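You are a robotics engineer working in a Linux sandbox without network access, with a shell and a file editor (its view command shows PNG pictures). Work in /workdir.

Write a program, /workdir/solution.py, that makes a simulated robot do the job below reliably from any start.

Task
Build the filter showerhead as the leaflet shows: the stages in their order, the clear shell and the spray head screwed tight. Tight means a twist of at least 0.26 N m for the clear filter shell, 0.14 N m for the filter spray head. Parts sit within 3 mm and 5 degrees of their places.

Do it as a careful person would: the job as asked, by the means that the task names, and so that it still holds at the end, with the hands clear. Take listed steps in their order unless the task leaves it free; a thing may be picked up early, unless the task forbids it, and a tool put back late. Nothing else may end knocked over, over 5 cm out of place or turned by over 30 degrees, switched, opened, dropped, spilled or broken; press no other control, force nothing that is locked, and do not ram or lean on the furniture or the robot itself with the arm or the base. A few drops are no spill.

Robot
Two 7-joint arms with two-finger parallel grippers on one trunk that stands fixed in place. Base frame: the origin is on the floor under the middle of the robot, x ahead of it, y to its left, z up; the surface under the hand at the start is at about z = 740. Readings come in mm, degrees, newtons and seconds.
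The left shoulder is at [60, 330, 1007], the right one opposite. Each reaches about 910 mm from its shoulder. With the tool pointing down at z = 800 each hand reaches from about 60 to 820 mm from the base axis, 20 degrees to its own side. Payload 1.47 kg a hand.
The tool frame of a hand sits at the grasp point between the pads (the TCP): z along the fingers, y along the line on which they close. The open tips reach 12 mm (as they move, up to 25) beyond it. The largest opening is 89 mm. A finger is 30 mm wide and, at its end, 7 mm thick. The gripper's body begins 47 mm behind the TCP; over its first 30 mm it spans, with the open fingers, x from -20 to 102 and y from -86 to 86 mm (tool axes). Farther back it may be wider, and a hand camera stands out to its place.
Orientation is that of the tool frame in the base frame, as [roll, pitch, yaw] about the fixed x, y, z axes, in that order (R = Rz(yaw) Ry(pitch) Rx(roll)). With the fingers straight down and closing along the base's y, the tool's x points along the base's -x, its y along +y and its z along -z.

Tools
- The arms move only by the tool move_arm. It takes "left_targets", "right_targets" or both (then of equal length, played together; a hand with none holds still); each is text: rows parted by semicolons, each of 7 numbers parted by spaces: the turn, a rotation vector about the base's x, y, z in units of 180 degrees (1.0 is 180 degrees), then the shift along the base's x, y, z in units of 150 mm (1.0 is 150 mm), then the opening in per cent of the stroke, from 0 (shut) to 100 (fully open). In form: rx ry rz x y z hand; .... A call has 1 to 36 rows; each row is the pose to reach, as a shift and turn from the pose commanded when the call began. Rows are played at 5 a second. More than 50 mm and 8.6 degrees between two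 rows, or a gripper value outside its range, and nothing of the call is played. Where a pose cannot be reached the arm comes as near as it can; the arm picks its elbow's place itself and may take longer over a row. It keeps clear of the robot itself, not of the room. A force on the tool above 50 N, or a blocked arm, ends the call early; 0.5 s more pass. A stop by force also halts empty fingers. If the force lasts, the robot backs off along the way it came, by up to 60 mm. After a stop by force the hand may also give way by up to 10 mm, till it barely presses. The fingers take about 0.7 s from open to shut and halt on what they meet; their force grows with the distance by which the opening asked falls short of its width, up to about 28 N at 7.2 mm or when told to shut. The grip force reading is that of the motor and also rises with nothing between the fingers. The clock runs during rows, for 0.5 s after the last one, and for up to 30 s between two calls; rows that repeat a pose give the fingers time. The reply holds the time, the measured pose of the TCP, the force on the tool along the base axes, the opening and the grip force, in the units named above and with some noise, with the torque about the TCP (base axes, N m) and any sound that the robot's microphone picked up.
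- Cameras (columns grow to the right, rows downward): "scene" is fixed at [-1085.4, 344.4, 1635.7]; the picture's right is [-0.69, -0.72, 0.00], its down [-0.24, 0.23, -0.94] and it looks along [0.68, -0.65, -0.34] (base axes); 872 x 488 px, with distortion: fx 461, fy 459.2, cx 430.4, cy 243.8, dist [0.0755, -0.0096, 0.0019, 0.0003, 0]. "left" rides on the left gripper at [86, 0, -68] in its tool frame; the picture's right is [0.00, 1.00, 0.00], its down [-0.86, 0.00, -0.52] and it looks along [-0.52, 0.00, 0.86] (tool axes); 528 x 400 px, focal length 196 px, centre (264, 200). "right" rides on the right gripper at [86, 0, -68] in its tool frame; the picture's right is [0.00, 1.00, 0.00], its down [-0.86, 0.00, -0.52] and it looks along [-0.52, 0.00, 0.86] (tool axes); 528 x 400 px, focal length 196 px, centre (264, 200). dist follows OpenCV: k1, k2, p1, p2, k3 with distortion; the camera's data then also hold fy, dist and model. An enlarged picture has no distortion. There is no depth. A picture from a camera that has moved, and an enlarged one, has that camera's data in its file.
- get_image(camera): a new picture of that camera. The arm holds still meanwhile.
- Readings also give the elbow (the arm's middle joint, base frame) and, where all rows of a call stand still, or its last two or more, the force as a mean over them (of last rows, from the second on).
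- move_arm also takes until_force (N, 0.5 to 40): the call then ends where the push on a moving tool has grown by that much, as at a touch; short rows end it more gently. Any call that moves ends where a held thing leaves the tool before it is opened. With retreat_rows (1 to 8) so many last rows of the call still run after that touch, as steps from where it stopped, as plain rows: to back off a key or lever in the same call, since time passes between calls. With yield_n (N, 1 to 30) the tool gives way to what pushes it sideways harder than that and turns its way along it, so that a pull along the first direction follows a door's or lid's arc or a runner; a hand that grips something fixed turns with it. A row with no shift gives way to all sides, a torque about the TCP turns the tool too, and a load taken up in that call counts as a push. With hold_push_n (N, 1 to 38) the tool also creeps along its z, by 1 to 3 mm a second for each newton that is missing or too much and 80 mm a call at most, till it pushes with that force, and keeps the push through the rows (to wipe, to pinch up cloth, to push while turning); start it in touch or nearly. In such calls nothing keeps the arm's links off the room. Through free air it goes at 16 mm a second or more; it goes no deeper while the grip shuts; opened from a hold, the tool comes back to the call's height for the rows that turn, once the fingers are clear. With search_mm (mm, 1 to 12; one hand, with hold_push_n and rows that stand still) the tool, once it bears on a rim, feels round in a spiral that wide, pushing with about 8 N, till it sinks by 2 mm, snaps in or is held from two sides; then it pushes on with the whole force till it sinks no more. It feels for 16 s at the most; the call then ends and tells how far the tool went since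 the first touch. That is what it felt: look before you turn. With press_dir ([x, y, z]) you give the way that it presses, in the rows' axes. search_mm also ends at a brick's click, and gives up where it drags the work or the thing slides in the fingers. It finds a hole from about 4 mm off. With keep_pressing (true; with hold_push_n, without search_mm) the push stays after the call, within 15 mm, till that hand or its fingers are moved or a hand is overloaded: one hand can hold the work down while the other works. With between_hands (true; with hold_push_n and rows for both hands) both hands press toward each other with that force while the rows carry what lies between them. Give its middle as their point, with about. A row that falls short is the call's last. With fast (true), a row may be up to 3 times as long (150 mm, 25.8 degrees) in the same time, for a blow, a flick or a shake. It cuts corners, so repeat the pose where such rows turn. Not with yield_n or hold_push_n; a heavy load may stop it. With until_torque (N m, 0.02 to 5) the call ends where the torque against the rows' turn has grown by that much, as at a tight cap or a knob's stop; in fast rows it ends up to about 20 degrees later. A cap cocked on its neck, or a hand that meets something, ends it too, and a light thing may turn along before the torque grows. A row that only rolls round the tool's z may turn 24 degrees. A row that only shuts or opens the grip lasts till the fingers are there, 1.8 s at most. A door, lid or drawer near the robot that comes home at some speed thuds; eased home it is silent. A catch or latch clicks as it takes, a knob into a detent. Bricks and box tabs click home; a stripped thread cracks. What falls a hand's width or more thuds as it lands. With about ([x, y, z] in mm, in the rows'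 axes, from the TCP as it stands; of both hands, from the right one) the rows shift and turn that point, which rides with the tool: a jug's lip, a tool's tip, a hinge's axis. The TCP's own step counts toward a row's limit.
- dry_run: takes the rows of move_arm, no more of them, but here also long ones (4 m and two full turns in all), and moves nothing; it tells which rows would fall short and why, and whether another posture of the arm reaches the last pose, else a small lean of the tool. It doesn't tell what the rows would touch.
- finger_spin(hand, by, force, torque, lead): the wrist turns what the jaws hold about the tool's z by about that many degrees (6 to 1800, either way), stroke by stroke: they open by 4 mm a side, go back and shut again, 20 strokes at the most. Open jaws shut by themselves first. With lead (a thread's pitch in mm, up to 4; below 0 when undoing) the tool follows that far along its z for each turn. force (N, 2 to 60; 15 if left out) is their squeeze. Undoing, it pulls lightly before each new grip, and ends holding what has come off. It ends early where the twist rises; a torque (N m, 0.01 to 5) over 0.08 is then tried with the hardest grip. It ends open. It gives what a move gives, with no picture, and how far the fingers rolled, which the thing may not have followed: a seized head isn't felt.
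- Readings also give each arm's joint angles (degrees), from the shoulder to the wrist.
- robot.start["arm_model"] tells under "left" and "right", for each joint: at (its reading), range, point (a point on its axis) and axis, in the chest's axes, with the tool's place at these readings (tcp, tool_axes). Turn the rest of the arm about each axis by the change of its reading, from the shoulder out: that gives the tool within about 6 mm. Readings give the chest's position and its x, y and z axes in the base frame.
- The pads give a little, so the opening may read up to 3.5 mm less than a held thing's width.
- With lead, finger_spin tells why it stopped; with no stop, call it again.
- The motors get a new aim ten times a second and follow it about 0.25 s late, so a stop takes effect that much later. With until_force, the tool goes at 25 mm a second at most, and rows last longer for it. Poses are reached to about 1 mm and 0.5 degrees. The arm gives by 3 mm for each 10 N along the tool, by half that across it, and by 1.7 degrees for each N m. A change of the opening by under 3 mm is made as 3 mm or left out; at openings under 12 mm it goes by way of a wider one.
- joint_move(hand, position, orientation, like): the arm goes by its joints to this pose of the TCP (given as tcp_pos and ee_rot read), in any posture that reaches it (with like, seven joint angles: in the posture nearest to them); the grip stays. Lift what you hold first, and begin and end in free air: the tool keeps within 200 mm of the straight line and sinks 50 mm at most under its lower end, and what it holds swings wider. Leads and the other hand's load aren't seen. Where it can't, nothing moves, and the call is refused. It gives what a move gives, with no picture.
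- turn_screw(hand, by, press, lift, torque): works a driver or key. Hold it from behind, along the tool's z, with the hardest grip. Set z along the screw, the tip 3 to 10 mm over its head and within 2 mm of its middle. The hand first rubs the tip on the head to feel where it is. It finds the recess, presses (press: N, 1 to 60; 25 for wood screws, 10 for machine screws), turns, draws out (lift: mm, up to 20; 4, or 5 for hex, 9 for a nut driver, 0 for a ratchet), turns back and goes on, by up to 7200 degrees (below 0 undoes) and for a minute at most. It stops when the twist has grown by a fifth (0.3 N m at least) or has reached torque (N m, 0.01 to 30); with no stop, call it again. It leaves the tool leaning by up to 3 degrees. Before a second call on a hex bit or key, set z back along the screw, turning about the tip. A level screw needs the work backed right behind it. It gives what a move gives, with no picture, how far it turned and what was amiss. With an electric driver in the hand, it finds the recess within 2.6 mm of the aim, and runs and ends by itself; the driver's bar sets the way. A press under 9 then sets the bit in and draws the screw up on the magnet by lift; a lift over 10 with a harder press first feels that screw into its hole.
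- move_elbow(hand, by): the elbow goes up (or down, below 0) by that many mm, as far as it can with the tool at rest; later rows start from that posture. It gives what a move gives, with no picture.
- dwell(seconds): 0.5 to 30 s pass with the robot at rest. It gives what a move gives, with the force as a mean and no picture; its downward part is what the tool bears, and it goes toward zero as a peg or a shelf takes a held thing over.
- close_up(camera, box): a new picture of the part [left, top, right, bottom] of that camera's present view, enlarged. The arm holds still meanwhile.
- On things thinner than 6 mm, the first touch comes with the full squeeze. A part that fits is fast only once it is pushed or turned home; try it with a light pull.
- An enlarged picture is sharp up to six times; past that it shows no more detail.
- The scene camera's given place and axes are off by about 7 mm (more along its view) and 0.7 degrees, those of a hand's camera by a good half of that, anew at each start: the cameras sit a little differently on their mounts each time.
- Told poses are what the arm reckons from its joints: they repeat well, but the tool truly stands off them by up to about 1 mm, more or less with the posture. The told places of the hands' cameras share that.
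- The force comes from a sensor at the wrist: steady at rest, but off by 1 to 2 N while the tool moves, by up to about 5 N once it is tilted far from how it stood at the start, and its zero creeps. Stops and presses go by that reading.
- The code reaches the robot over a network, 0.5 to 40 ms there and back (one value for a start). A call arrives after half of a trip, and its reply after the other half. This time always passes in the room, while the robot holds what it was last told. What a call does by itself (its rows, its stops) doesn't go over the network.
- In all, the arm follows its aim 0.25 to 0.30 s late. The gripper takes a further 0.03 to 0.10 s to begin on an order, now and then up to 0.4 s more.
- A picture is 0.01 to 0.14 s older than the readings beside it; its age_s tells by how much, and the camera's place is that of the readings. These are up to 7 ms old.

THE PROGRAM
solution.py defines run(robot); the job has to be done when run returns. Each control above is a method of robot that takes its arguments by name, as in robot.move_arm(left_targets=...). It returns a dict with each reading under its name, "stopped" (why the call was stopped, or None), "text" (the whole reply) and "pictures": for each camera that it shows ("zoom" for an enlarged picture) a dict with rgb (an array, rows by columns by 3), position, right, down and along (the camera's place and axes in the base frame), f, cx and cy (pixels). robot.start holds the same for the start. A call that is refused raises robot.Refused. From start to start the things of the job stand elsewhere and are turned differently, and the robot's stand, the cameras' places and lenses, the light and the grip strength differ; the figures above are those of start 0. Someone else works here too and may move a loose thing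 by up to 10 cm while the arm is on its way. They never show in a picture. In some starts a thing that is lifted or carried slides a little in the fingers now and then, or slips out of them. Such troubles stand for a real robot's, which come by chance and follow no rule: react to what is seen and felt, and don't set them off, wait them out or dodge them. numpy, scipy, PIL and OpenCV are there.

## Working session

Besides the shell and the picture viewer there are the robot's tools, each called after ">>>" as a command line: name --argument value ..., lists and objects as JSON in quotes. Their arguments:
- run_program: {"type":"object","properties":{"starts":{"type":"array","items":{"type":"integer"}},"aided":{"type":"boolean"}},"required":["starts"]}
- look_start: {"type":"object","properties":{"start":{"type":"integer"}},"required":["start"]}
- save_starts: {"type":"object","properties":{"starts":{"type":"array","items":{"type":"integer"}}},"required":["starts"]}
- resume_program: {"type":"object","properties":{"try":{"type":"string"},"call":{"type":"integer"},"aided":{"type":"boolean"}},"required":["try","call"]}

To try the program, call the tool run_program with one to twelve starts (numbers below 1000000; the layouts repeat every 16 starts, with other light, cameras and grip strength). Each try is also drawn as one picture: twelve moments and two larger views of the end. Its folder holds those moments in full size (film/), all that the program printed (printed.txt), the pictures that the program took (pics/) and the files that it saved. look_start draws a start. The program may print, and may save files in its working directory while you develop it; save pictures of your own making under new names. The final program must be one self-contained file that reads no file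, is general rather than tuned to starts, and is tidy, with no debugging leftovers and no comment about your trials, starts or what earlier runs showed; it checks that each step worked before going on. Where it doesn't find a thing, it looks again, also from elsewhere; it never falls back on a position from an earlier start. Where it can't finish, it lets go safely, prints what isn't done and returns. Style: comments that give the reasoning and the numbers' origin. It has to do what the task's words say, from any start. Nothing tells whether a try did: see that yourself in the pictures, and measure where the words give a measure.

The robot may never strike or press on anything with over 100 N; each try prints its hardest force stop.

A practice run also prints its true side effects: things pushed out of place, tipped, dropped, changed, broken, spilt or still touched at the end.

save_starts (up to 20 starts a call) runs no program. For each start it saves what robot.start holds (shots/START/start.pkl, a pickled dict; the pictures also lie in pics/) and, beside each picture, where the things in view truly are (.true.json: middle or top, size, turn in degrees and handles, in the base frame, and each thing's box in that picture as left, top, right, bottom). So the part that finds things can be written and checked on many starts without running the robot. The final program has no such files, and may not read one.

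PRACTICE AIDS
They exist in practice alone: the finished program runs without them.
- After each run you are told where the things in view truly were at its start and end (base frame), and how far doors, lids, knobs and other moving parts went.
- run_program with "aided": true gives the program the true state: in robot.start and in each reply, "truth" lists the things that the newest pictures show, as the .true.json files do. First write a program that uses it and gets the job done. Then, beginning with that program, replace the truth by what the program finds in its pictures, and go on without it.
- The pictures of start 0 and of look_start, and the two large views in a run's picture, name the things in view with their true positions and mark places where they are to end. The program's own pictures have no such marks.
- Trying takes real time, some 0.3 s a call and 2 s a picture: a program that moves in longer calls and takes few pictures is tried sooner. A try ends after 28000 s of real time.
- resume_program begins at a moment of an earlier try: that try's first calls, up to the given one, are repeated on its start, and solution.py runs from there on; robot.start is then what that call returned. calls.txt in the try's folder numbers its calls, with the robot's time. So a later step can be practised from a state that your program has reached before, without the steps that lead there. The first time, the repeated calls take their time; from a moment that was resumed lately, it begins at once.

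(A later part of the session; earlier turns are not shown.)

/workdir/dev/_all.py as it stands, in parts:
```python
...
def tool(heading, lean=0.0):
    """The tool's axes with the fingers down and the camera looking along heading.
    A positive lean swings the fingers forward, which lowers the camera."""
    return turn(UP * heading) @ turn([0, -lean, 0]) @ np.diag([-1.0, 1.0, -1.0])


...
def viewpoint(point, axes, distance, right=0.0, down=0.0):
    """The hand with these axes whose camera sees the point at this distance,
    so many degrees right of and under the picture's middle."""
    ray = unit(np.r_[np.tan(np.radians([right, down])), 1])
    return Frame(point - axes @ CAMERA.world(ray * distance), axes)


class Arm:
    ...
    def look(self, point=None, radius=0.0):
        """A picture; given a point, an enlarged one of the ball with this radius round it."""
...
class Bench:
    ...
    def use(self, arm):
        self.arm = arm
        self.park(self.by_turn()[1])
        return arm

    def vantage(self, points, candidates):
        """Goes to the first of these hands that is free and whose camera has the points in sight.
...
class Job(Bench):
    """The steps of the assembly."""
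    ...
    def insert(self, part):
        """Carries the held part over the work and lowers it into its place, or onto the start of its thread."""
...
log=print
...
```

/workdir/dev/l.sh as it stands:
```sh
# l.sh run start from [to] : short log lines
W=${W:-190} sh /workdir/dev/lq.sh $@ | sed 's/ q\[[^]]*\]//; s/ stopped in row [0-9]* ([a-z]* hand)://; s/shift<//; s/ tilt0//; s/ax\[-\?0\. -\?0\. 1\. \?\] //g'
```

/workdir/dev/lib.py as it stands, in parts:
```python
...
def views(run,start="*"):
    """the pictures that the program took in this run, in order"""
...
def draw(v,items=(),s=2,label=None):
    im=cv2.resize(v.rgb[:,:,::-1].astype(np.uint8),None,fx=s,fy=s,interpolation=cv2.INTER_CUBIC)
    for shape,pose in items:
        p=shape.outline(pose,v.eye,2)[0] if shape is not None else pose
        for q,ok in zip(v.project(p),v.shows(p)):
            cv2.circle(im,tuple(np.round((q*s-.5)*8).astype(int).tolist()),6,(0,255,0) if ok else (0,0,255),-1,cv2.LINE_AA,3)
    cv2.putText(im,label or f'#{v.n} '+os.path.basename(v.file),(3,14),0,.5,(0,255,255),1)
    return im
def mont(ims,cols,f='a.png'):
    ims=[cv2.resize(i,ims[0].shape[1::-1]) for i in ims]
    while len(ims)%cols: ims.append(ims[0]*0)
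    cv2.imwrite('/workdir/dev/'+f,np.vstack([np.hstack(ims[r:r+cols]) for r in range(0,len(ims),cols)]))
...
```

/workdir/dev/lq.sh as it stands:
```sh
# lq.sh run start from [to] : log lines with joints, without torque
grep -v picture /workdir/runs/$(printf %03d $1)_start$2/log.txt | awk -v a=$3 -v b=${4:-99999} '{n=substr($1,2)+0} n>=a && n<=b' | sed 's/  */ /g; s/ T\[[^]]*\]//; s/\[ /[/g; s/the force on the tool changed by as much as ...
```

```bash
cd /workdir/dev; cat src/60_job.py src/90_dev.py
```

```text
# ------------------------------------------------------------------- the job

TOUCH = 6  # N: well over the 2 N by which the force reading errs while the tool moves
SEATED = 2  # mm over its seat up to which a part counts as in its place; the task allows 3


class Job(Bench):
    """The steps of the assembly."""

    def __init__(self, robot):
        super().__init__(robot)
        self.flat = None  # where a flat of the held base's foot faces, in the tool frame
        self.source = None  # where the held part can be laid down, in the board's frame

    def build(self):
        self.prepare()
        self.survey(self.parts[len(self.table.built):])
        cramped = [part for part in self.table.loose if self.cramped(part)]
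        for part in self.parts[len(self.table.built):]:
            # The work grows tall, so what lies too near to it is moved away while the hand can still get at it.
            cramped = [other for other in cramped if other in self.table.loose and not self.make_room(other)]
            self.install(part)
            self.table.built.append(part)
            print(f"The {part.name} is in its place.")

    def cramped(self, part):
        """Whether a loose part will be hard to take once the parts before it are built."""
        cost = plan_transfer(self.table.supposing(self.parts[:self.parts.index(part)], {}), self.arms, part).cost
        log('LATER', part.name, round(cost, 0))  #DEV
        return cost >= (CRAMPED if part.tilts[0] else np.inf)  # a lying part needs room to spare, since it may roll

    def make_room(self, part):
        """Tells whether the part is out of the cramp."""
        try:
            self.survey([part])
            if part in self.table.loose and self.cramped(part):
                return self.move(part)
            return True
        except Failure as trouble:
            print(f"Trouble moving the {part.name}: {trouble}.")
            self.let_go()
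            self.survey([part])
            return False

    def install(self, part):
        """Does whatever the part still needs, until a look shows it seated."""
        table, troubles = self.table, 0
        for arm in self.arms:
            arm.missed.clear()
        for _ in range(20):
            try:
                if self.holding():
                    self.insert(part)
                    continue
                pose = None if part in table.loose else self.seen_on_stack(part)
                if pose is None:
                    self.fetch(part)
                elif self.seated(part, pose):
                    return
                elif part.thread:
                    height = pose.foot[2] - table.seat(part).foot[2]
                    self.take_from_above(part, height)
                    self.screw(part, height)
                else:
                    self.press(part, pose)
            except Failure as trouble:
                print(f"Trouble with the {part.name}: {trouble}.")
                troubles += 1
                if troubles == 9:
                    break
                if self.holding() and troubles % 2:
                    self.survey([])  # the board or a neighbour may have been moved
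                else:
                    self.let_go()
        raise Failure(f"the {part.name} can't be put in its place")

    def seated(self, part, pose):
        """A part that has been felt home gets the benefit of the millimetre and degree by which a look may err."""
        felt = part in self.table.fast
        return (pose.foot[2] - self.table.seat(part).foot[2] < SEATED + felt and angle(pose.axis, UP) < 4 + felt
                and (felt or not (part.thread or part.shape is SEAL)))

    def fetch(self, part):
        """Takes a loose part for putting it in; or else moves it to where it can be taken so."""
        self.survey([part])
        if part not in self.table.loose:
            raise Failure("it isn't in sight")
        plan = plan_transfer(self.table, self.arms, part)
        if plan.cost < np.inf:
            self.pick(part, plan)
        elif not self.move(part):
            raise Failure("there is no room to take it")

    def move(self, part):
        """Lays a loose part down in a better place or attitude. Tells whether there was one."""
        move = plan_move(self.table, self.arms, part, self.parts[:self.parts.index(part)])
        if move:
            log('MOVE', part.name, move[1])  #DEV
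            self.pick(part, move[0])
            self.source = self.table.board.local(move[1])
            self.let_go()
        return bool(move)

    def pick(self, part, plan):
        arm, table = self.use(plan.arm), self.table
        log('PLAN', part.name, arm.side, round(plan.cost), 'hold', plan.hold, 'winding', round(arm.winding(plan.hand)), 'gap', plan.gap)  #DEV
        arm.gap = plan.gap
        self.travel(arm, plan.hand.shifted(UP * HOVER))
        pose, view = self.inspect(part)
        hand = aligned(plan.hand, plan.hold, pose)
        if Relief(table, [part]).headroom(hand.world(arm.cloud()), 2) < -1 or arm.strain(hand) == np.inf:
            raise Failure("it doesn't lie as it seemed to")
        if part.shape is BASE:
            self.flat = find_flat(view, pose) @ hand.axes
        arm.settle(hand.shifted(UP * (HOVER - 10)))
        if arm.lower(hand.origin[2], TOUCH) > 2:
            raise Failure("the hand met something on its way down")
        there = fit(part.shape, arm.look_at(part.shape, pose), pose, (2, 2, 0.3), 0.3)
        log('THERE', there.foot - pose.foot, there, versus(part, there))  #DEV
        if there.quality < 0.8 * SURE:
            raise Failure("it is no longer between the fingers")
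        arm.grip(0)
        held = arm.hand.local(there)
        arm.part, arm.hold = part, held.shifted(LEFT * (plan.hold.foot - held.foot))  # the fingers centre it
        self.source = table.board.local(table.loose.pop(part))
        if self.holding():
            arm.shift(UP * 20, step=5)
        if not self.holding():
            raise Failure("the fingers don't hold it")

    def holding(self):
        """The opening may read up to 3.5 mm less than a held thing's width."""
        part = self.arm.part
        return part and max(part.width - 4.2, part.width / 2) < self.arm.opening < part.width + 2

    def insert(self, part):
        """Carries the held part over the work and lowers it into its place, or onto the start of its thread."""
        arm, table = self.use(self.arm), self.table
        spins = SPINS
        if part.shape is BASE:
            spins = self.misturn(next(hands(arm.hold, table.seat(part)))) + np.arange(0, 360, 60)
        plan = plan_placing(arm, part, arm.hold, table.seat(part), Relief(table, table.built), part.fall, spins)
        if plan.cost == np.inf:
            raise Failure("there is no room to put it in")
        fall = plan.hand.world(arm.hold).foot[2] - table.seat(part).foot[2]
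        rest, mouth = part.thread.length if part.thread else fall, table.top() - table.seat(part).foot[2]
        log('PLACING', part.name, round(plan.cost), 'winding', round(arm.winding(plan.hand)), 'fall', round(fall, 1))  #DEV
        self.locate_stack(plan.hand.shifted(UP * (mouth + 20 - fall)))

        def hand_at(height):
            hand = aligned(plan.hand, arm.hold, table.seat(part).shifted(UP * height))
            return hand.turned(UP * self.misturn(hand), table.seat(part).foot) if part.shape is BASE else hand

        if part.shape is SEAL:  # it passes the tube with room to spare, but has to meet the boss exactly
            mouth = max(rest, BASE_BOSS.height - part.seat)
        self.travel(arm, hand_at(mouth + 20))
        flat = self.flat
        for attempt in range(12):
            view = self.check_hold()
            if part.shape is BASE:  # it may have spun in the grip, but between the fingers its holes show less well
                self.flat = find_flat(view, arm.hand.world(arm.hold)) @ arm.hand.axes if attempt % 3 else flat
            aside = level(137.5 * attempt) * 0.45 * np.sqrt(max(attempt - 1, 0))  # further tries spread evenly round the aim
            drift = table.drift(view, {part: arm.hand.world(arm.hold)}) if part.shape is SEAL else None
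            if drift is not None:
                table.board = table.board.shifted(drift * [1, 1, 0])
            arm.settle(hand_at(mouth + 3).shifted(aside))
            beyond = 0 if fall else 2  # where the hand has room, it feels for the seat
            short = arm.lower(hand_at(rest - beyond).origin[2], TOUCH, step=3) - beyond
            log('LOWERED', part.name, 'short', round(short, 1), versus(part, arm.hand.world(arm.hold)))  #DEV
            if short <= 2.5:
                break
            arm.shift(UP * (hand_at(mouth + 10).origin[2] - arm.hand.origin[2]), step=8)
        else:
            raise Failure("it doesn't go in")
        if part.thread and angle(arm.hold.axis, -UP) < 5:
            self.screw(part, part.thread.length)
        else:
            self.release()

    def misturn(self, hand):
        """By how much the hand has to turn for the flats of the base's foot to face the socket's."""
        return wrap(bearing(self.table.board.axes[:, 0]) + 30 - bearing(hand.axes @ self.flat), 60)

    def release(self):
        """Opens the fingers a little and lifts them off the part."""
        arm = self.arm
        top = arm.hand.world(arm.part.shape.cloud(arm.hold))[:, 2].max()
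        arm.grip(arm.part.width + RELEASE)
        arm.part = None
        arm.shift(UP * (top + 5 - arm.hand.world(arm.cloud())[:, 2].min()), step=8)

    def press(self, part, pose):
        """Walks a part down with the fingertips, from two sides in turn and in small steps, so that it can't cock."""
        table = self.table
        table.board = table.board.shifted((pose.foot - table.seat(part).foot) * [1, 1, 0])
        seat, (_, arm, _, sides, gap) = table.seat(part), plan_pressing(table, self.by_turn(), part, pose)
        log('PRESS', arm.side, [round(arm.winding(hand)) for hand in sides])  #DEV
        left, steps, firm = pose.foot[2] - seat.foot[2], [4.5, 4.5], 0
        relief, points = Relief(table, table.built), hand_cloud(round(gap + RELEASE)) + AHEAD * 2
        over = UP * (6 + max(12, left, *(-relief.headroom(sides[0].turned(UP * t, seat.foot).world(points), 8) for t in SPINS)))
        self.use(arm).gap = gap
        if part.shape is SEAL and left > 11.3:
            # It may lie off centre, one side on the boss's top (14 mm). The pads' edges push the other side
            # in: 4.4 mm behind their place for pressing they just meet a centred seal.
            back = sides[1].axes[:, 0]
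            self.travel(arm, sides[1].shifted(over + back * 14))
            arm.settle(sides[1].shifted(over + back * 14))
            arm.lower(sides[1].origin[2] + 5, TOUCH, step=3)
            arm.shift(back * (4.4 - 14), step=1.5, rest=1, until_force=TOUCH)
            arm.shift(back * 4)
            arm.shift(over - UP * 5, step=10)
            arm.settle(sides[1].shifted(over), 1)
        else:
            self.travel(arm, sides[0].shifted(over))
        for push, side in enumerate([0, 1] * 7):
            hand, other, step = sides[side], left, steps[side]
            arm.gap = gap + 0.4 * max(push - 1, 0) * (left > 9)  # if it doesn't budge, a pad may be standing on the boss
            by = arm.sign * (arm.winding(hand) - arm.winding(arm.hand))
            arm.follow([arm.hand.turned(UP * t, seat.foot) for t in np.linspace(0, by, int(abs(by) / 7) + 2)[1:]])
            arm.settle(hand.shifted(over))
            aim, force = other - step if other > 4 else -14, min(4 * step, 36)
            left = arm.lower(hand.origin[2] + max(aim, 10.5 - step), force, step=2) + max(aim, 10.5 - step)
            if left < 8.5:  # past the boss's edge (10 mm), the pads close in on it so that they can't slide off the seal
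                arm.grip(gap - 3.2)
                left = arm.lower(hand.origin[2] + aim, force, step=2) + aim
            steps[side] += 1.5 * (left > max(other - 1.5, SEATED))  # it takes more force; the arm gives by 3 mm for 10 N
            log('PUSHED', side, 'aim', round(aim, 1), 'left', round(left, 1), np.round(hand.local(arm.hand.origin), 1), arm.opening)  #DEV
            arm.grip(gap + RELEASE)
            arm.shift(hand.origin + over - arm.hand.origin, step=10)
            firm = firm + 1 if aim == -14 and left < SEATED else 0
            if firm == 2:
                table.fast.append(part)
                return
        raise Failure("it doesn't go home")

    def take_from_above(self, part, height):
        """Grips a part that stands on its thread, with the tool's z along its axis."""
        table, hold = self.table, part.holds[0]
        table.loose[part] = table.seat(part).shifted(UP * height)
        try:
            plan = cheapest(plan_grip(arm, part, hold, table.loose[part], Relief(table, [part] + table.built)) for arm in self.arms)
            if plan.cost == np.inf:
                raise Failure("there is no room to turn it")
            arm = self.use(plan.arm)
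            arm.gap = plan.gap
            self.travel(arm, plan.hand.shifted(UP * HOVER))
            pose = fit(part.shape, arm.look_at(part.shape, table.loose[part]), table.loose[part], (1, 1, 1), 0.3)
            log('ABOVE', pose.foot - table.loose[part].foot, pose, versus(part, pose))  #DEV
        finally:
            del table.loose[part]
        hand = aligned(plan.hand, hold, Pose(pose.at(part.shape.height / 2) - UP * part.shape.height / 2))
        arm.settle(hand.shifted(UP * (HOVER - 10)))
        if arm.lower(hand.origin[2], TOUCH) > 2:
            raise Failure("the hand met something on its way down")
        arm.part, arm.hold = part, hold

    def screw(self, part, height):
        """Turns the part clockwise, stroke by stroke over the wrist's range, and tightens it."""
        arm, thread = self.arm, part.thread
        begin, end = (295, 45) if arm.side == "left" else (-5, 245)  # 55 degrees remain for tightening
        zero, met = arm.torque[2], False
        try:
            while not met:
                if height < -3 or arm.force[2] > 20:
                    raise Failure("its thread doesn't take")
                if arm.gap or arm.sign * (arm.winding(arm.hand) - end) < 8:
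                    arm.grip(part.width + 12)
                    start = Frame(arm.hand.origin, tool(arm.sign * begin))
                    arm.roll(arm.sign * (arm.winding(arm.hand) - begin), 22)
                    arm.settle(start, 0.6)
                    zero = arm.torque[2]
                    arm.grip(0)
                # A stop takes effect late, so the last millimetre of the thread is turned slowly.
                before, free = arm.winding(arm.hand), (height - 1) / thread.lead * 360
                by, step = (min(free, abs(before - end)), 12) if free > 10 else (min(140, abs(before - end)), 4)
                met = arm.roll(by, step, thread.lead, until_torque=thread.tight / 2 + 0.01 * step)
                height -= abs(arm.winding(arm.hand) - before) / 360 * thread.lead
            twists = []
            while max(twists, default=0) < 1.8 * thread.tight and len(twists) < 45:
                arm.play([(-UP, 0 * UP)] * 3)
                twists.append(arm.torque[2] - zero)
            log('SCREWED', part.name, 'left', round(height, 2), 'zero', zero, np.array(twists), versus(part, self.table.seat(part)))  #DEV
        finally:
            self.release()
        if max(twists) < thread.tight + 0.06:
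            raise Failure("it doesn't get tight")
        print(f"The {part.name} is tightened with {max(twists):.2f} N m.")
        self.table.fast.append(part)

    def let_go(self):
        """Leaves the hand empty; what it still holds is laid down gently."""
        arm, part = self.arm, self.arm.part
        if self.holding():
            pose = self.table.board.world(self.source)
            hand = plan_placing(arm, part, arm.hold, pose, Relief(self.table), 4).hand
            if hand is None:
                raise Failure(f"there is no room to lay the {part.name} down")
            self.travel(arm, hand.shifted(UP * 25))
            arm.settle(hand.shifted(UP * 20))
            arm.lower(hand.origin[2], TOUCH, step=3)
            self.release()
            self.table.loose[part] = pose
        elif part:
            arm.grip(part.width + 2 * RELEASE)
            arm.part = None
            arm.shift(UP * HOVER, step=10)


def run(robot):
    job = Job(robot)
    try:
        job.build()
        print("The showerhead is built.")
    except Failure as trouble:
        undone = [part.name for part in job.parts if part not in job.table.built] or ["all parts"]
        print(f"Stopped: {trouble}. Not in place: {', '.join(undone)}.")
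    try:
        job.let_go()
        for arm in job.arms if job.table else ():
            job.park(arm)
    except Failure as trouble:
        print(f"The hands may not be clear: {trouble}.")


import pickle, sys, time, builtins, traceback
np.set_printoptions(suppress=True, precision=2, linewidth=250)
DEV = dict(n=0, truth={}, views=[], file=open('log.txt', 'w'), t=time.time(), keep=True)


def log(*a):
    builtins.print(f"#{DEV['n']}", *a, file=DEV['file'], flush=True)


def print(*a):
    log('PRINT', *a)
    if 'is in its place' not in a[0]: builtins.print(f"#{DEV['n']}", a[0].replace('Trouble with the ', '').replace('the arm was stopped on its way: stopped in ', '')[:90])


def trace(a, r):
    extra = [l for l in r['text'].split('\n') if not l.startswith(('left_', 'right_', 'chest', 'time_s', 'head pan', 'stops so far', 'truth')) and 'joints allow' not in l]
    f = sys._getframe(2); names = []
    while f and len(names) < 4 and f.f_code.co_name not in ('run', 'install'):
        if f.f_code.co_name not in ('play', 'call'): names.append(f.f_code.co_name)
        f = f.f_back
    log(f"      {'<'.join(names)} {a.side[0]} t{r['time_s']}/{time.time()-DEV['t']:.0f} p{np.round(a.hand.origin,1)} w{a.winding(a.hand):.0f} tilt{angle(a.hand.axes[:,2],-UP):.0f} F{a.force} T{a.torque} op{a.opening} g{r[a.side+'_gripper_force']} q{a.joints.round().astype(int)}", *[e[:200] for e in extra])


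def versus(part, pose):
    n = part.name.split(); n = n[0] if n[-1] == 'stage' else n[-1]
    c = pose.at(part.shape.height / 2)
    ts = [t for k, t in DEV['truth'].items() if k.startswith(n)]
    if not ts: return ''
    t = min(ts, key=lambda t: norm(c - t['centre']))
    return f"ERR{np.round(c - t['centre'], 1)} true tilt {t['tilt']} yaw {t['yaw']}" + ('' if t['n'] == DEV['n'] else f" (of #{t['n']})")


class Spy:
    def __init__(s, robot):
        s._r = robot; s.start = robot.start; s.Refused = robot.Refused; s._note(robot.start)
    def _note(s, r):
        for t in r.get('truth') or []:
            n = t['name'].split()
            n = n[0] if n[-1] == 'stage' else n[-1]
            if n == 'screen': n += str(sum(u['name'] == t['name'] for u in r['truth'][:r['truth'].index(t)]))
            DEV['truth'][n] = dict(t, n=DEV['n'])
    def __getattr__(s, k):
        def f(**kw):
            DEV['n'] += 1
            r = getattr(s._r, k)(**kw); s._note(r); return r
        return f


def _names(d): return {p.name: (q.foot, q.axis) for p, q in d.items()}
_vi = View.__init__
def _init(s, pic, arm):
    _vi(s, pic, arm); s.n = DEV['n']; job = DEV['job']; t = job.table
    f = sys._getframe(2)
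    while f.f_code.co_name.startswith(('look', '<')): f = f.f_back
    part = f.f_locals.get('part') or arm.part
    log('      picture', len(DEV['views']), f.f_code.co_name, arm.side)
    DEV['views'].append(dict(n=s.n, side=arm.side, hand=(s.hand.origin, s.hand.axes, s.opening), mount=arm.mount_error, offset=arm.offset, brown=arm.brown,
        why=f.f_code.co_name, part=part and part.name, hold=arm.part and (arm.hold.foot, arm.hold.axis), truths=dict(DEV['truth']),
        board=t and (t.board.origin, t.board.axes), leaflet=t and t.leaflet and (t.leaflet.origin, t.leaflet.axes), loose=t and _names(t.loose), built=t and len(t.built), fast=t and [p.name for p in t.fast]))
    if len(DEV['views']) == 1: DEV['views'][0].update(model=arm.robot.start['arm_model'], lens={a.side: {q: a.lens[q] for q in ('f', 'cx', 'cy')} for a in job.arms})
View.__init__ = _init
_ji = Job.__init__
def _jinit(s, robot): DEV['job'] = s; _ji(s, robot)
Job.__init__ = _jinit
_run = run
def run(robot):
    t = time.time()
    try: _run(Spy(robot))
    except SystemError: pass
    except Exception: log('CRASH', traceback.format_exc()); builtins.print('CRASH', traceback.format_exc()[-90:])
    finally:
        pickle.dump(DEV['views'], open('views.pkl', 'wb'))
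        builtins.print(DEV['n'], 'calls', len(DEV['views']), 'pictures', round(time.time() - t), 's, cpu', round(time.process_time()))
```

```bash
cd /workdir/dev; cat x4.py; echo ----; cat resume.py; echo ----; cat x3.py; echo ---; cat x5.py; cat build.sh; cat lib.py; sh l.sh 054 68 480 560 | cut -c1-220
```

```text
def _build(self):
    arm = self.use(self.arms[1]); p = np.array([504., -272, 755])
    for w in (40, 100, 160, 220, 280):
        if self.vantage(p[None], [viewpoint(p, tool(-w, 15), 200)]): arm.look(p, 20)
    raise SystemError
Job.build = _build
----
"""resume.py run start call [extra.py] : dev build that goes on from the state at the last picture up to this call"""
import sys,pickle,base64,os,glob
run,start,call=map(int,sys.argv[1:4])
V=[v for v in pickle.load(open(f'/workdir/runs/{run:03d}_start{start}/views.pkl','rb')) if v['n']<=call]
v=V[-1]; s=pickle.load(open(f'/workdir/shots/{start if os.path.exists(f"/workdir/shots/{start}") else start%16}/start.pkl','rb'))
per={side:[w for w in V if w['side']==side][-1] for side in ('left','right')}
st=dict(n=call,v={k:v[k] for k in ('board','leaflet','loose','built','side')},fast=v.get('fast',[]),per={k:{q:w[q] for q in ('mount','offset','brown')} for k,w in per.items()},model=V[0].get('model') or s['arm_model'],
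  lens=V[0].get('lens') or {k:{q:s['pictures'][k][q] for q in ('f','cx','cy')} for k in per})
open('/workdir/dev/_res.py','w').write(f'''
import base64
RES = pickle.loads(base64.b64decode({base64.b64encode(pickle.dumps(st))!r}))
def _resumed(s, robot):
    robot.start = dict(robot.start, arm_model=RES['model'], pictures={{k: dict(l, rgb=np.zeros((400, 528, 3))) for k, l in RES['lens'].items()}})
    _jinit(s, robot); v = RES['v']; DEV['n'] = RES['n']
    s.parts = kit(['cotton', 'copper', 'carbon', 'mineral']); s.table = Table(Frame(*v['board'])); s.table.leaflet = Frame(*v['leaflet'])
    s.table.built = s.parts[:v['built']]; s.table.loose = {{p: Pose(*v['loose'][p.name]) for p in s.parts if p.name in v['loose']}}
    s.table.fast = [p for p in s.parts if p.name in RES['fast']]
    for a in s.arms:
        a.mount_error, a.offset, a.brown = (RES['per'][a.side][q] for q in ('mount', 'offset', 'brown')); a.read(robot.start); a.gap = a.opening
        if a.side == v['side']: s.arm = a
Job.__init__ = _resumed
def _build(self):
    for part in self.parts[len(self.table.built):]:
        self.install(part); self.table.built.append(part); print(f"The {{part.name}} is in its place.")
        if part.name == globals().get('LAST'): raise SystemError('stop')
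Job.build = _build
''')
os.system('sh /workdir/dev/build.sh _res.py '+' '.join(sys.argv[4:]))
----
_pick = Job.pick
_done = set()
def _chaos(self, part, plan):
    _pick(self, part, plan)
    if part in _done or sys._getframe(1).f_code.co_name != 'fetch': return
    _done.add(part)
    arm, table = self.arm, self.table
    rng = np.random.default_rng(int(abs(arm.mount_error).sum() * 1e6) + len(_done))
    if rng.random() < (0.5 if part.shape is STAGE else 0): return
    mode = rng.choice(['drop', 'shift'])
    if mode == 'drop':
        arm.shift(UP * rng.uniform(0, 12))
    else:
        now = arm.hand.world(arm.hold); mid = part.shape.height / 2
        for _ in range(200):
            pose = now.turned(arm.hand.axes[:, 1] * rng.choice([-1, 1]) * {BASE: 32, HEAD: 28, RESTRICTOR: 42}.get(part.shape, 0), now.at(mid))
            pose = table.set_down(part.shape, pose.shifted(level(rng.uniform(0, 360)) * rng.uniform(30, 100))).shifted(UP * 4)
            hand = aligned(arm.hand, arm.hold, pose)
            far = all(norm((part.shape.cloud(pose) - q.at(o.shape.height / 2))[:, :2]).min() > max(o.shape.radius, o.shape.height / 2) + 8 for o, q in table.things())
            x = table.board.local(pose.at(mid))[0]
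            if far and -150 < x < 150 and norm(table.board.local(pose.at(mid))[:2] - SOCKET[:2]) > 70 and arm.strain(hand) < np.inf and Relief(table).headroom(hand.world(hand_cloud(round(part.width + 16))), 2) > 0:
                self.travel(arm, hand); break
    log('CHAOS', part.name, mode)
    arm.grip(part.width + 12)
    raise Failure('chaos')
Job.pick = _chaos
def print(*a):
    log('PRINT', *a)
    if 'Stopped' in a[0] or 'built' in a[0]: builtins.print(a[0][:70])
---
LAST='seal'
# build.sh [final | extra dev files]
cd /workdir/dev
if [ "$1" = final ]; then cat src/[1-8]*.py | grep -v '#DEV' | python -c "
import sys,re; print(re.sub(r'\n{4,}','\n\n\n',sys.stdin.read()).rstrip())" > ../solution.py
else cat src/*.py "$@" > ../solution.py; fi
python -m pyflakes ../solution.py 2>/dev/null || python -m py_compile ../solution.py
python attrs.py
import pickle,json,glob,os,sys
_src=''.join(''.join(l for l in open(f) if 'trace(' not in l) for f in sorted(glob.glob('/workdir/dev/src/[1-8]*.py')))
open('/workdir/dev/_all.py','w').write(_src+'\nlog=print\nversus=lambda *a:""\n')
from _all import *
from util import load,proj,ortho
np.set_printoptions(suppress=True, precision=2, linewidth=200)
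class Fake:
    def __init__(s,n): s.start=pickle.load(open(f'/workdir/shots/{n}/start.pkl','rb'))
def truth(n):
    T={}
    for m,c in [(m,c) for m in (n%16+16,n%16,n) for c in ('scene','left','right')]:
        for t in json.load(open(f'/workdir/shots/{m}/pics/000_{c}.true.json'))['things']:
            k=t['name'].split(); k=k[0] if k[-1]=='stage' else k[-1]
            if k=='board' and t['centre'][2]<700: continue
            if k=='screen': T.setdefault('screens',{})[t['centre'][1]>-40]=t
            else: T[k]=t
    for i,(c,t) in enumerate(sorted(T.pop('screens').items(),key=lambda q:-q[0])): T[f'screen{i}']=t
    return T
class _A: pass
def views(run,start="*"):
    """the pictures that the program took in this run, in order"""
    d=glob.glob(f'/workdir/runs/{run:03d}_start{start}')[0]
    V=pickle.load(open(d+'/views.pkl','rb'))
    fs=sorted([f for f in glob.glob(d+'/pics/*.png')],key=lambda f:int(os.path.basename(f).split('_')[0]))[-len(V):]
    out=[]
    for f,v in zip(fs,V):
        a=_A(); a.hand=Frame(*v['hand'][:2]); a.opening=v['hand'][2]; a.offset=v.get('offset',np.zeros(3)); a.mount_error=v['mount']; a.side=v['side']
        w=View(load(f),a); w.file=f; w.n=v['n']; w.side=v['side']; w.info=v; out.append(w)
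    return out
def draw(v,items=(),s=2,label=None):
    im=cv2.resize(v.rgb[:,:,::-1].astype(np.uint8),None,fx=s,fy=s,interpolation=cv2.INTER_CUBIC)
    for shape,pose in items:
        p=shape.outline(pose,v.eye,2)[0] if shape is not None else pose
        for q,ok in zip(v.project(p),v.shows(p)):
            cv2.circle(im,tuple(np.round((q*s-.5)*8).astype(int).tolist()),6,(0,255,0) if ok else (0,0,255),-1,cv2.LINE_AA,3)
    cv2.putText(im,label or f'#{v.n} '+os.path.basename(v.file),(3,14),0,.5,(0,255,255),1)
    return im
def mont(ims,cols,f='a.png'):
    ims=[cv2.resize(i,ims[0].shape[1::-1]) for i in ims]
    while len(ims)%cols: ims.append(ims[0]*0)
    cv2.imwrite('/workdir/dev/'+f,np.vstack([np.hstack(ims[r:r+cols]) for r in range(0,len(ims),cols)]))
LEAF={0:(853,-19,-82),1:(754,7,-97),3:(820,10,-102),4:(899,-7,-94),5:(732,-96,-92),6:(749,-10,-93),7:(850,-3,-94),8:(719,-95,-98),9:(844,-38,-96),10:(822,73,-91),11:(751,8,-91),12:(893,-152,-89),13:(682,-2,-92),14:(812,-107,-82),15:(695,13,-84)}
def data(n): return views(35 if n<4 else 36,n)
def cdata(n):
    V=data(n); M=pickle.load(open('/workdir/dev/mounts.pkl','rb'))
    for v in V: v.remount(M[n,v.side])
    return V
K=kit(['cotton','copper','carbon','mineral']); KN={p.name:p for p in K}
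def table_of(v):
    i=v.info; t=Table(Frame(*i['board'])); t.leaflet=Frame(*i['leaflet']); t.built=K[:i['built']]; t.loose={KN[k]:Pose(*p) for k,p in i['loose'].items()}; return tgrep: /workdir/runs/044_start68/log.txt: No such file or directory
```

```bash
cd /workdir/dev; cat l.sh; sh l.sh 54 68 470 560 | cut -c1-220; grep -n "picture" ../runs/054_start68/log.txt | awk '$1>0' | sed -n '/#48/,/#53/p' | head -50
```

```text
# l.sh run start from [to] : short log lines
W=${W:-190} sh /workdir/dev/lq.sh $@ | sed 's/ q\[[^]]*\]//; s/ stopped in row [0-9]* ([a-z]* hand)://; s/shift<//; s/ tilt0//; s/ax\[-\?0\. -\?0\. 1\. \?\] //g'
#470 screw r t946 p[610.9 -63.3 861.7] w88 F[0.2 0.8 0. ] op53.5 g24.7
#471 screw r t947 p[610.9 -63.2 861.7] w89 F[-0.1 0.8 -0.2] op53.5 g24.2
#472 screw r t948 p[611. -63.5 861.7] w90 F[0.3 -0.3 -0.3] op53.5 g24.0
#473 screw r t949 p[611. -63.6 861.7] w90 F[0.3 -0.3 -0.4] op53.2 g24.4
#474 screw r t950 p[610.9 -63.4 861.7] w91 F[0.3 0.2 -0.3] op53.2 g23.9
#474 SCREWED shell left 0.63 zero 0.0 [0.03 0.01 0.03 0.3 0.4 0.37 0.3 0.28 0.27 0.25 0.4 0.46 0.55] ERR[0.8 0.3 -0.4] true tilt 0 yaw 168.0
#475 grip<release<screw r t951 p[610.9 -63.4 861.7] w92 F[0.2 0.4 -0.4] op61.6 g0.0
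#476 release<screw r t954 p[611.3 -63.5 918.6] w92 F[0.2 0.5 -0.4] op61.6 g0.0
#476 PRINT The shell is tightened with 0.55 N m.
#477 follow<travel<vantage<seen_on_stack r t956 p[612.9 7.8 960. ] w92 tilt15 F[-0.2 0.3 0. ] op61.6 g0.1
#478 STACK shell [-0.11 0.03 0.1 ] [610.7 -63.6 781.2] ax[0. -0.01 1. ] q0.81 ERR[0.9 -0.5 -0.3] true tilt 0 yaw 168.0 colour 0.84
#478 PRINT The shell is in its place.
#479 follow<travel<survey<fetch r t962 p[519.3 -358.6 1088.1] w90 tilt28 F[0. 1.1 -0.6] op61.6 g0.0
#480 follow<travel<survey<fetch l t965 p[520.8 230.4 1087. ] w90 tilt28 F[-0.2 0.3 0.3] op52.8 g0.0
#482 frame [584.85 -64.11 747.06] 1.04 72 1.0
#482 still spray head 0.6 3.7
#482 still restrictor 0.88 1.3
#483 follow<travel<park<use l t972 p[330.9 430. 1066.8] w60 F[-0.1 0.3 0.4] op52.8 g0.0
#483 PLAN restrictor right 19 hold [0. 0. 35.] ax[0. 0. -1.] q0.00 winding 90 gap 31.4
#484 follow<travel<pick<fetch r t975 p[430.1 -200. 852. ] w90 F[0.3 1. -0.5] op31.6 g0.0
#485 INSPECT restrictor [430.3 -200.6 747.2] q0.92 -> [431.3 -200.9 747.2] q0.95 ERR[0.3 0.1 -0.8] true tilt 0 yaw -105.0
#486 follow<settle<pick<fetch r t976 p[431.9 -202.6 842. ] w90 F[0. 1. -0.2] op31.6 g0.0
#487 settle<pick<fetch r t977 p[431.3 -200. 842. ] w90 F[0. 0.4 0. ] op31.6 g0.0
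#488 settle<pick<fetch r t979 p[431.4 -200.4 842.3] w90 F[0. 0.7 -0.1] op31.6 g0.0
#489 settle<pick<fetch r t980 p[431.4 -200.4 842. ] w90 F[0.2 0.6 -0.1] op31.6 g0.1
#490 settle<pick<fetch r t981 p[431.8 -201.2 842.4] w90 F[0.1 0.6 -0.1] op31.6 g0.1
#491 lower<pick<fetch r t985 p[431.3 -201.4 781.8] w90 F[-0.1 0.6 0.1] op31.6 g0.1
#492 THERE [0.4 -0.16 0.08] [431.7 -201. 747.3] q0.96 ERR[0.7 -0. -0.7] true tilt 0 yaw -105.0
#493 grip<pick<fetch r t986 p[431.3 -201.4 781.8] w90 F[-0.1 0.7 -0.1] op13.2 g25.7
#494 pick<fetch r t987 p[431.5 -201. 802.3] w90 F[-0.1 0.5 -0.2] op13.2 g25.8
#494 PLACING restrictor 10 winding 90 fall 0.0
#495 follow<travel<vantage<locate_stack r t989 p[508.2 -141.6 877.3] w90 F[0. 0.6 -0.2] op0.0 g21.6 the held thing left the tool
#495 PRINT Trouble with the restrictor: the arm was stopped on its way: the held thing left the tool; the commanded pose is now the measured one.
#496 grip<let_go r t991 p[508.4 -141.5 877.5] w90 F[0. 0.6 -0.2] op28.8 g0.1
#497 let_go r t992 p[507.8 -141.8 947.1] w90 F[0.2 0.5 -0.3] op28.8 g0.0
#498 follow<travel<vantage<seen_on_stack r t995 p[579.6 1.3 1018.1] w65 tilt15 F[1. -0.1 -0.3] op28.8 g0.0
#499 STACK restrictor [0.2 1.08 6.87] [610. -62.6 891.9] q0.29 ERR[134. 117.4 145.9] true tilt 90 yaw -105.0 colour 0.0
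#500 follow<travel<vantage<seen_on_stack r t1001 p[598.6 -85.1 1018.8] w195 tilt15 F[0. 0.9 -0.1] op28.8 g0.1
#501 follow<travel<vantage<seen_on_stack r t1003 p[609.8 -135.6 1017.5] w270 tilt15 F[-0.2 1.2 -0.4] op28.8 g0.1
#502 STACK restrictor [-0.07 -1. -0.21] [609.8 -64.7 884.8] q0.26 ERR[133.8 115.3 138.8] true tilt 90 yaw -105.0 colour 0.0
#503 follow<travel<vantage<seen_on_stack r t1008 p[647.6 -63.7 1033.7] w180 F[0.2 0.3 -0.4] op28.8 g0.0
#504 STACK restrictor [1.01 -0.89 -0.07] [610.9 -64.5 885. ] q0.40 ERR[134.9 115.5 139. ] true tilt 90 yaw -105.0 colour 0.0
#505 follow<travel<survey<fetch r t1013 p[519.4 -358.9 1087.1] w90 tilt28 F[-0.2 0.9 -0.3] op28.8 g0.1
#506 follow<travel<survey<fetch l t1016 p[519.6 231.1 1087.4] w90 tilt28 F[0. 0.3 0.6] op52.8 g0.1
#508 frame [584.85 -64.11 747.06] 1.04 72 1.0
#508 still spray head 0.6 3.7
#509 candidate restrictor [475.2 -179.9 747.1] q0.81 -> [476.4 -184.1 747.1] q0.33 ERR[0.4 -4.1 1.1] true tilt 90 yaw -105.0
#510 follow<travel<survey<fetch r t1019 p[419.1 -298.9 1086.8] w90 tilt28 F[0.1 1.4 0. ] op28.8 g0.1
#511 follow<travel<survey<fetch l t1020 p[420.2 171.1 1087. ] w90 tilt28 F[0.3 0.3 0.7] op52.8 g0.1
#513 frame [584.85 -64.11 747.06] 1.04 80 0.98
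#513 still spray head 0.55 2.3
#514 candidate restrictor [476.2 -181.2 747.1] q0.87 -> [473.4 -181. 747.1] q0.34 ERR[-2.6 -1. 1.1] true tilt 90 yaw -105.0
#515 candidate restrictor [477. -183.1 747.1] q0.84 -> [479.8 -177.4 747.1] q0.30 ERR[3.8 2.6 1.1] true tilt 90 yaw -105.0
#516 follow<travel<survey<fetch r t1024 p[560.5 -449.4 1087.2] w90 tilt28 F[0. 1. -0.4] op28.8 g0.1
#517 follow<travel<survey<fetch l t1026 p[560.2 321.1 1088.1] w90 tilt28 F[0.2 0.2 0.5] op52.8 g0.1
#519 frame [584.85 -64.11 747.06] 1.04 71 1.0
#519 still spray head 0.77 2.2
#520 candidate restrictor [475.4 -181.9 747.1] q0.81 -> [475.3 -182.8 747.1] q0.32 ERR[-0.7 -2.8 1.1] true tilt 90 yaw -105.0
#521 follow<travel<survey<fetch r t1029 p[459.2 -388.6 1087.1] w90 tilt28 F[-0.3 1. -0.4] op28.8 g0.1
#522 follow<travel<survey<fetch l t1031 p[460.6 260.5 1086.9] w90 tilt28 F[0.2 0.3 0.6] op52.8 g0.0
#524 frame [584.85 -64.11 747.06] 0.87 77 0.97
#524 still spray head 0.65 4.4
#524 still spray head 0.9 2.2
#525 candidate restrictor [476.8 -181.7 747.1] q0.87 -> [478.8 -179.6 747.1] q0.44 ERR[2.8 0.4 1.1] true tilt 90 yaw -105.0
#525 PRINT Trouble with the restrictor: it isn't in sight.
#526 follow<travel<vantage<seen_on_stack r t1035 p[579.4 1.3 1018.6] w65 tilt15 F[0.3 0.2 0.4] op28.8 g0.0
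#527 STACK restrictor [-0.77 1.08 8.03] [609.1 -62.6 893.1] q0.24 ERR[133. 117.4 147.1] true tilt 90 yaw -105.0 colour 0.0
#528 follow<travel<vantage<seen_on_stack r t1041 p[598.5 -85.5 1018.3] w195 tilt15 F[0.1 0.5 0.1] op28.8 g0.2
#529 follow<travel<vantage<seen_on_stack r t1044 p[610.1 -135.6 1017.6] w270 tilt15 F[0. 0.8 -0.2] op28.8 g0.0
#530 STACK restrictor [-0.18 -1. 0.42] [609.7 -64.7 885.5] q0.36 ERR[133.6 115.3 139.5] true tilt 90 yaw -105.0 colour 0.0
#531 follow<travel<vantage<seen_on_stack r t1049 p[647.8 -63.7 1032.8] w180 F[0.1 0.6 -0.3] op28.8 g0.0
#532 STACK restrictor [1.01 -0.89 0.26] [610.9 -64.6 885.3] q0.40 ERR[134.9 115.4 139.3] true tilt 90 yaw -105.0 colour 0.0
#533 follow<travel<survey<fetch r t1054 p[519.3 -359.3 1088.1] w90 tilt28 F[-0.1 1.3 -0.2] op28.8 g0.0
#534 follow<travel<survey<fetch l t1055 p[520.9 230. 1087. ] w90 tilt28 F[-0.1 0.4 0.5] op52.8 g0.1
#536 frame [584.85 -64.11 747.06] 0.87 72 1.0
#536 still spray head 0.6 3.7
#537 candidate restrictor [475.6 -180.4 747.1] q0.82 -> [477.1 -182.6 747.1] q0.36 ERR[1.1 -2.6 1.1] true tilt 90 yaw -105.0
#538 follow<travel<survey<fetch r t1058 p[419.3 -299. 1087.1] w90 tilt28 F[-0.1 1.2 -0.4] op28.8 g0.1
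#539 follow<travel<survey<fetch l t1059 p[420.1 171.5 1087.7] w90 tilt28 F[0.1 0.3 0.5] op52.8 g0.0
#541 frame [584.85 -64.11 747.06] 0.87 80 0.98
#541 still spray head 0.54 1.6
#542 candidate restrictor [476.2 -181.9 747.1] q0.85 -> [479.4 -178.3 747.1] q0.31 ERR[3.4 1.7 1.1] true tilt 90 yaw -105.0
#543 candidate restrictor [476. -180.7 747.1] q0.85 -> [473.5 -181.6 747.1] q0.37 ERR[-2.5 -1.6 1.1] true tilt 90 yaw -105.0
#544 follow<travel<survey<fetch r t1063 p[559.8 -448.8 1087.7] w90 tilt28 F[-0.6 1.3 0.5] op28.8 g0.1
#545 follow<travel<survey<fetch l t1065 p[560.3 320.8 1087.1] w90 tilt28 F[0.1 0.2 0.8] op52.8 g0.1
#547 frame [584.85 -64.11 747.06] 1.04 70 1.0
#547 still spray head 0.75 2.2
#548 candidate restrictor [477.5 -181.3 747.1] q0.79 -> [475.8 -183.4 747.1] q0.45 ERR[-0.2 -3.4 1.1] true tilt 90 yaw -105.0
#549 follow<travel<survey<fetch r t1068 p[459.2 -388.8 1086.7] w90 tilt28 F[0.1 1.3 -0.4] op28.8 g0.0
#550 follow<travel<survey<fetch l t1070 p[461. 261.1 1087.3] w90 tilt28 F[0.1 0. 0.4] op52.8 g0.1
#552 frame [584.85 -64.11 747.06] 0.87 78 0.99
#552 still spray head 0.65 5.0
#552 still spray head 0.94 2.2
#553 candidate restrictor [477. -181.1 747.1] q0.85 -> [477.4 -183.8 747.1] q0.37 ERR[1.4 -3.8 1.1] true tilt 90 yaw -105.0
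#553 PRINT Trouble with the restrictor: it isn't in sight.
#554 follow<travel<vantage<seen_on_stack r t1075 p[579.9 0.3 1019.3] w65 tilt15 F[0.5 0.2 -0.2] op28.8 g0.1
#555 STACK restrictor [-0.04 0.99 6.85] [609.8 -62.7 891.9] q0.32 ERR[133.8 117.3 145.9] true tilt 90 yaw -105.0 colour 0.0
#556 follow<travel<vantage<seen_on_stack r t1081 p[598.9 -84.9 1017.1] w195 tilt15 F[0.2 0.4 -0.1] op28.8 g0.0
#557 follow<travel<vantage<seen_on_stack r t1084 p[609.7 -135.5 1018.7] w270 tilt15 F[0.1 0.6 -0.1] op28.8 g0.0
#558 STACK restrictor [1.03 -0.01 1.67] [610.9 -63.7 886.7] q0.31 ERR[134.9 116.3 140.7] true tilt 90 yaw -105.0 colour 0.0
#559 follow<travel<vantage<seen_on_stack r t1089 p[648.2 -63.7 1032. ] w180 F[0. 0.4 -0.5] op28.8 g0.0
#560 STACK restrictor [1.02 -0.92 -0.32] [610.9 -64.6 884.7] q0.44 ERR[134.9 115.4 138.7] true tilt 90 yaw -105.0 colour 0.0
56:#48       picture 21 survey right
58:#49       picture 22 identify right
61:#50       picture 23 identify left
63:#51       picture 24 identify left
66:#52       picture 25 identify right
68:#53       picture 26 identify right
747:#481       picture 136 survey left
748:#482       picture 137 survey right
755:#485       picture 138 inspect right
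763:#492       picture 139 pick right
773:#499       picture 140 seen_on_stack right
777:#502       picture 141 seen_on_stack right
780:#504       picture 142 seen_on_stack right
784:#507       picture 143 survey left
785:#508       picture 144 survey right
788:#509       picture 145 identify right
792:#512       picture 146 survey left
793:#513       picture 147 survey right
796:#514       picture 148 identify right
798:#515       picture 149 identify left
802:#518       picture 150 survey left
803:#519       picture 151 survey right
806:#520       picture 152 identify right
810:#523       picture 153 survey left
811:#524       picture 154 survey right
815:#525       picture 155 identify right
819:#527       picture 156 seen_on_stack right
823:#530       picture 157 seen_on_stack right
```

```bash
cd /workdir/dev; cat > x4.py <<'E'
def _build(self):
    p = np.array([476., -180, 755])
    arm = self.use(self.arms[1])
    for w, lean, d in ((105, 25, 210), (105, 0, 200), (195, 0, 200), (285, 0, 200), (285, 25, 210), (270, 10, 230)):
        ok = self.vantage(p[None], [viewpoint(p, tool(-w, lean), d + k) for k in (0, 30, 60, 100)])
        log('VANT', w, lean, ok)
        if ok: arm.look(p, 14)
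    raise SystemError
Job.build = _build
E
python resume.py 54 68 509 x4.py
```

```text
unknown attrs: []
unused: [] []
```

>>> resume_program --try "054_start68" --call 509 --aided true

```text
start 68: the program ran to its end; ended at 1039 s after 13 calls; force stops 0; side effects: none; picture: runs/060_start68/film.png
truly, at the start (base frame, mm): shower filter base middle [446.0, -40.0, 809.0], turned 58.0 degrees; filter housing seal middle [498.0, 59.0, 757.0], turned -89.0 degrees; steel filter screen middle [496.0, 149.0, 758.0], turned -89.0 degrees; cotton filter stage middle [695.0, -384.0, 747.0], turned 97.0 degrees; copper filter stage middle [728.0, -4.0, 755.0], turned -76.0 degrees; carbon filter stage middle [528.0, -51.0, 755.0], turned -95.0 degrees; mineral filter stage middle [571.0, 68.0, 755.0], turned -169.0 degrees; steel filter screen middle [504.0, -281.0, 758.0], turned -89.0 degrees; flow restrictor middle [431.0, -201.0, 757.0], turned -105.0 degrees; clear filter shell middle [654.0, -200.0, 776.0], turned -179.0 degrees; filter spray head middle [672.0, -84.0, 780.0], turned 10.0 degrees; brown work board middle [585.0, -64.0, 752.0], turned -89.0 degrees
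truly, at the end (base frame, mm): shower filter base middle [610.0, -64.0, 809.0], turned -32.0 degrees; filter housing seal middle [610.0, -63.0, 780.0], turned -92.0 degrees; steel filter screen middle [610.0, -63.0, 794.0], turned -30.0 degrees; cotton filter stage middle [610.0, -63.0, 803.0], turned 156.0 degrees; copper filter stage middle [610.0, -63.0, 817.0], turned -18.0 degrees; carbon filter stage middle [610.0, -63.0, 831.0], turned -93.0 degrees; mineral filter stage middle [610.0, -63.0, 845.0], turned -169.0 degrees; steel filter screen middle [610.0, -63.0, 854.0], turned -89.0 degrees; flow restrictor middle [476.0, -180.0, 755.0], turned -105.0 degrees; clear filter shell middle [610.0, -64.0, 837.0], turned 168.0 degrees; filter spray head middle [673.0, -85.0, 780.0], turned 10.0 degrees; brown work board middle [585.0, -64.0, 752.0], turned -89.0 degrees; purple lip tint middle [564.0, -170.0, 566.0], turned -90.0 degrees; red nail lacquer middle [569.0, -235.0, 564.0], turned -90.0 degrees; yellow nail lacquer middle [574.0, -300.0, 564.0], turned -90.0 degrees; carousel knob middle [564.0, -100.0, 548.0], turned -90.0 degrees
522 calls 6 pictures 24 s, cpu 5
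```

```bash
cd /workdir/dev; grep VANT ../runs/060_start68/log.txt; cat > t33.py <<'E'
import sys; sys.path.insert(0,'.')
from lib import *
V=views(60,68)
mont([draw(v,s=1) for v in V],3)
E
OMP_NUM_THREADS=1 python t33.py
```

```text
#511 VANT 105 25 True
#513 VANT 105 0 True
#515 VANT 195 0 True
#517 VANT 285 0 True
#519 VANT 285 25 True
#521 VANT 270 10 True
```

View /workdir/dev/a.png

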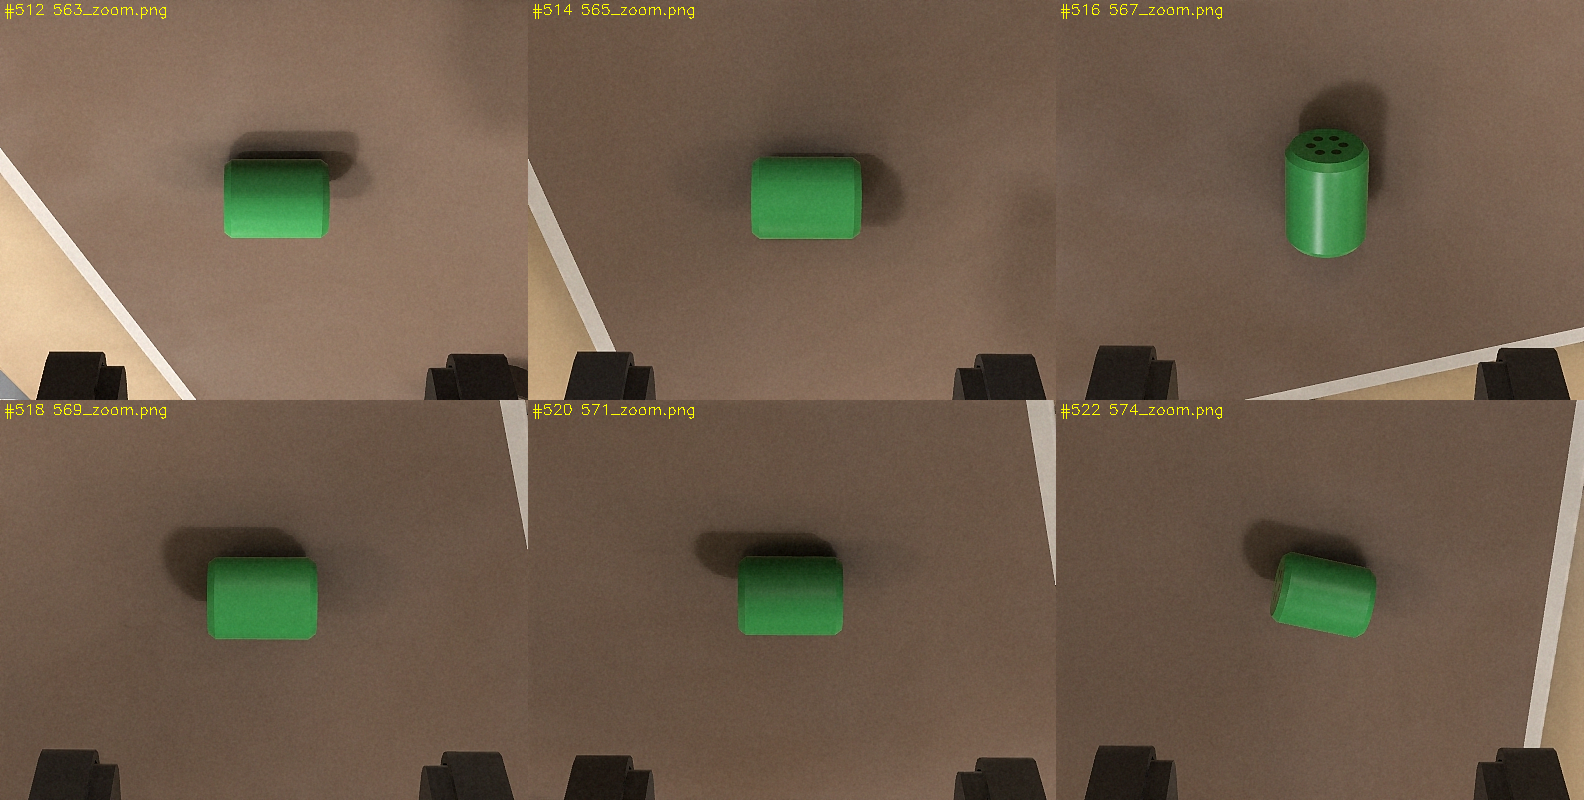

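```bash
cd /workdir/dev; sed -i 's/for w, lean, d in .*/for w, lean, d in ((15, 0, 200), (15, 20, 220), (195, 20, 220), (195, -45, 220)):/' x4.py; python resume.py 54 68 509 x4.py
```

```text
unknown attrs: []
unused: [] []
```

>>> resume_program --try "054_start68" --call 509 --aided true

```text
start 68: the program ran to its end; ended at 1037 s after 10 calls; force stops 0; side effects: none; picture: runs/061_start68/film.png
truly, at the start (base frame, mm): shower filter base middle [446.0, -40.0, 809.0], turned 58.0 degrees; filter housing seal middle [498.0, 59.0, 757.0], turned -89.0 degrees; steel filter screen middle [496.0, 149.0, 758.0], turned -89.0 degrees; cotton filter stage middle [695.0, -384.0, 747.0], turned 97.0 degrees; copper filter stage middle [728.0, -4.0, 755.0], turned -76.0 degrees; carbon filter stage middle [528.0, -51.0, 755.0], turned -95.0 degrees; mineral filter stage middle [571.0, 68.0, 755.0], turned -169.0 degrees; steel filter screen middle [504.0, -281.0, 758.0], turned -89.0 degrees; flow restrictor middle [431.0, -201.0, 757.0], turned -105.0 degrees; clear filter shell middle [654.0, -200.0, 776.0], turned -179.0 degrees; filter spray head middle [672.0, -84.0, 780.0], turned 10.0 degrees; brown work board middle [585.0, -64.0, 752.0], turned -89.0 degrees
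truly, at the end (base frame, mm): shower filter base middle [610.0, -64.0, 809.0], turned -32.0 degrees; filter housing seal middle [610.0, -63.0, 780.0], turned -92.0 degrees; steel filter screen middle [610.0, -63.0, 794.0], turned -30.0 degrees; cotton filter stage middle [610.0, -63.0, 803.0], turned 156.0 degrees; copper filter stage middle [610.0, -63.0, 817.0], turned -18.0 degrees; carbon filter stage middle [610.0, -63.0, 831.0], turned -93.0 degrees; mineral filter stage middle [610.0, -63.0, 845.0], turned -169.0 degrees; steel filter screen middle [610.0, -63.0, 854.0], turned -89.0 degrees; flow restrictor middle [476.0, -180.0, 755.0], turned -105.0 degrees; clear filter shell middle [610.0, -64.0, 837.0], turned 168.0 degrees; filter spray head middle [673.0, -85.0, 780.0], turned 10.0 degrees; brown work board middle [585.0, -64.0, 752.0], turned -89.0 degrees; purple lip tint middle [564.0, -170.0, 566.0], turned -90.0 degrees; red nail lacquer middle [569.0, -235.0, 564.0], turned -90.0 degrees; carousel knob middle [564.0, -100.0, 548.0], turned -90.0 degrees; orange lip tint middle [564.0, -30.0, 566.0], turned -90.0 degrees
519 calls 4 pictures 24 s, cpu 3
```

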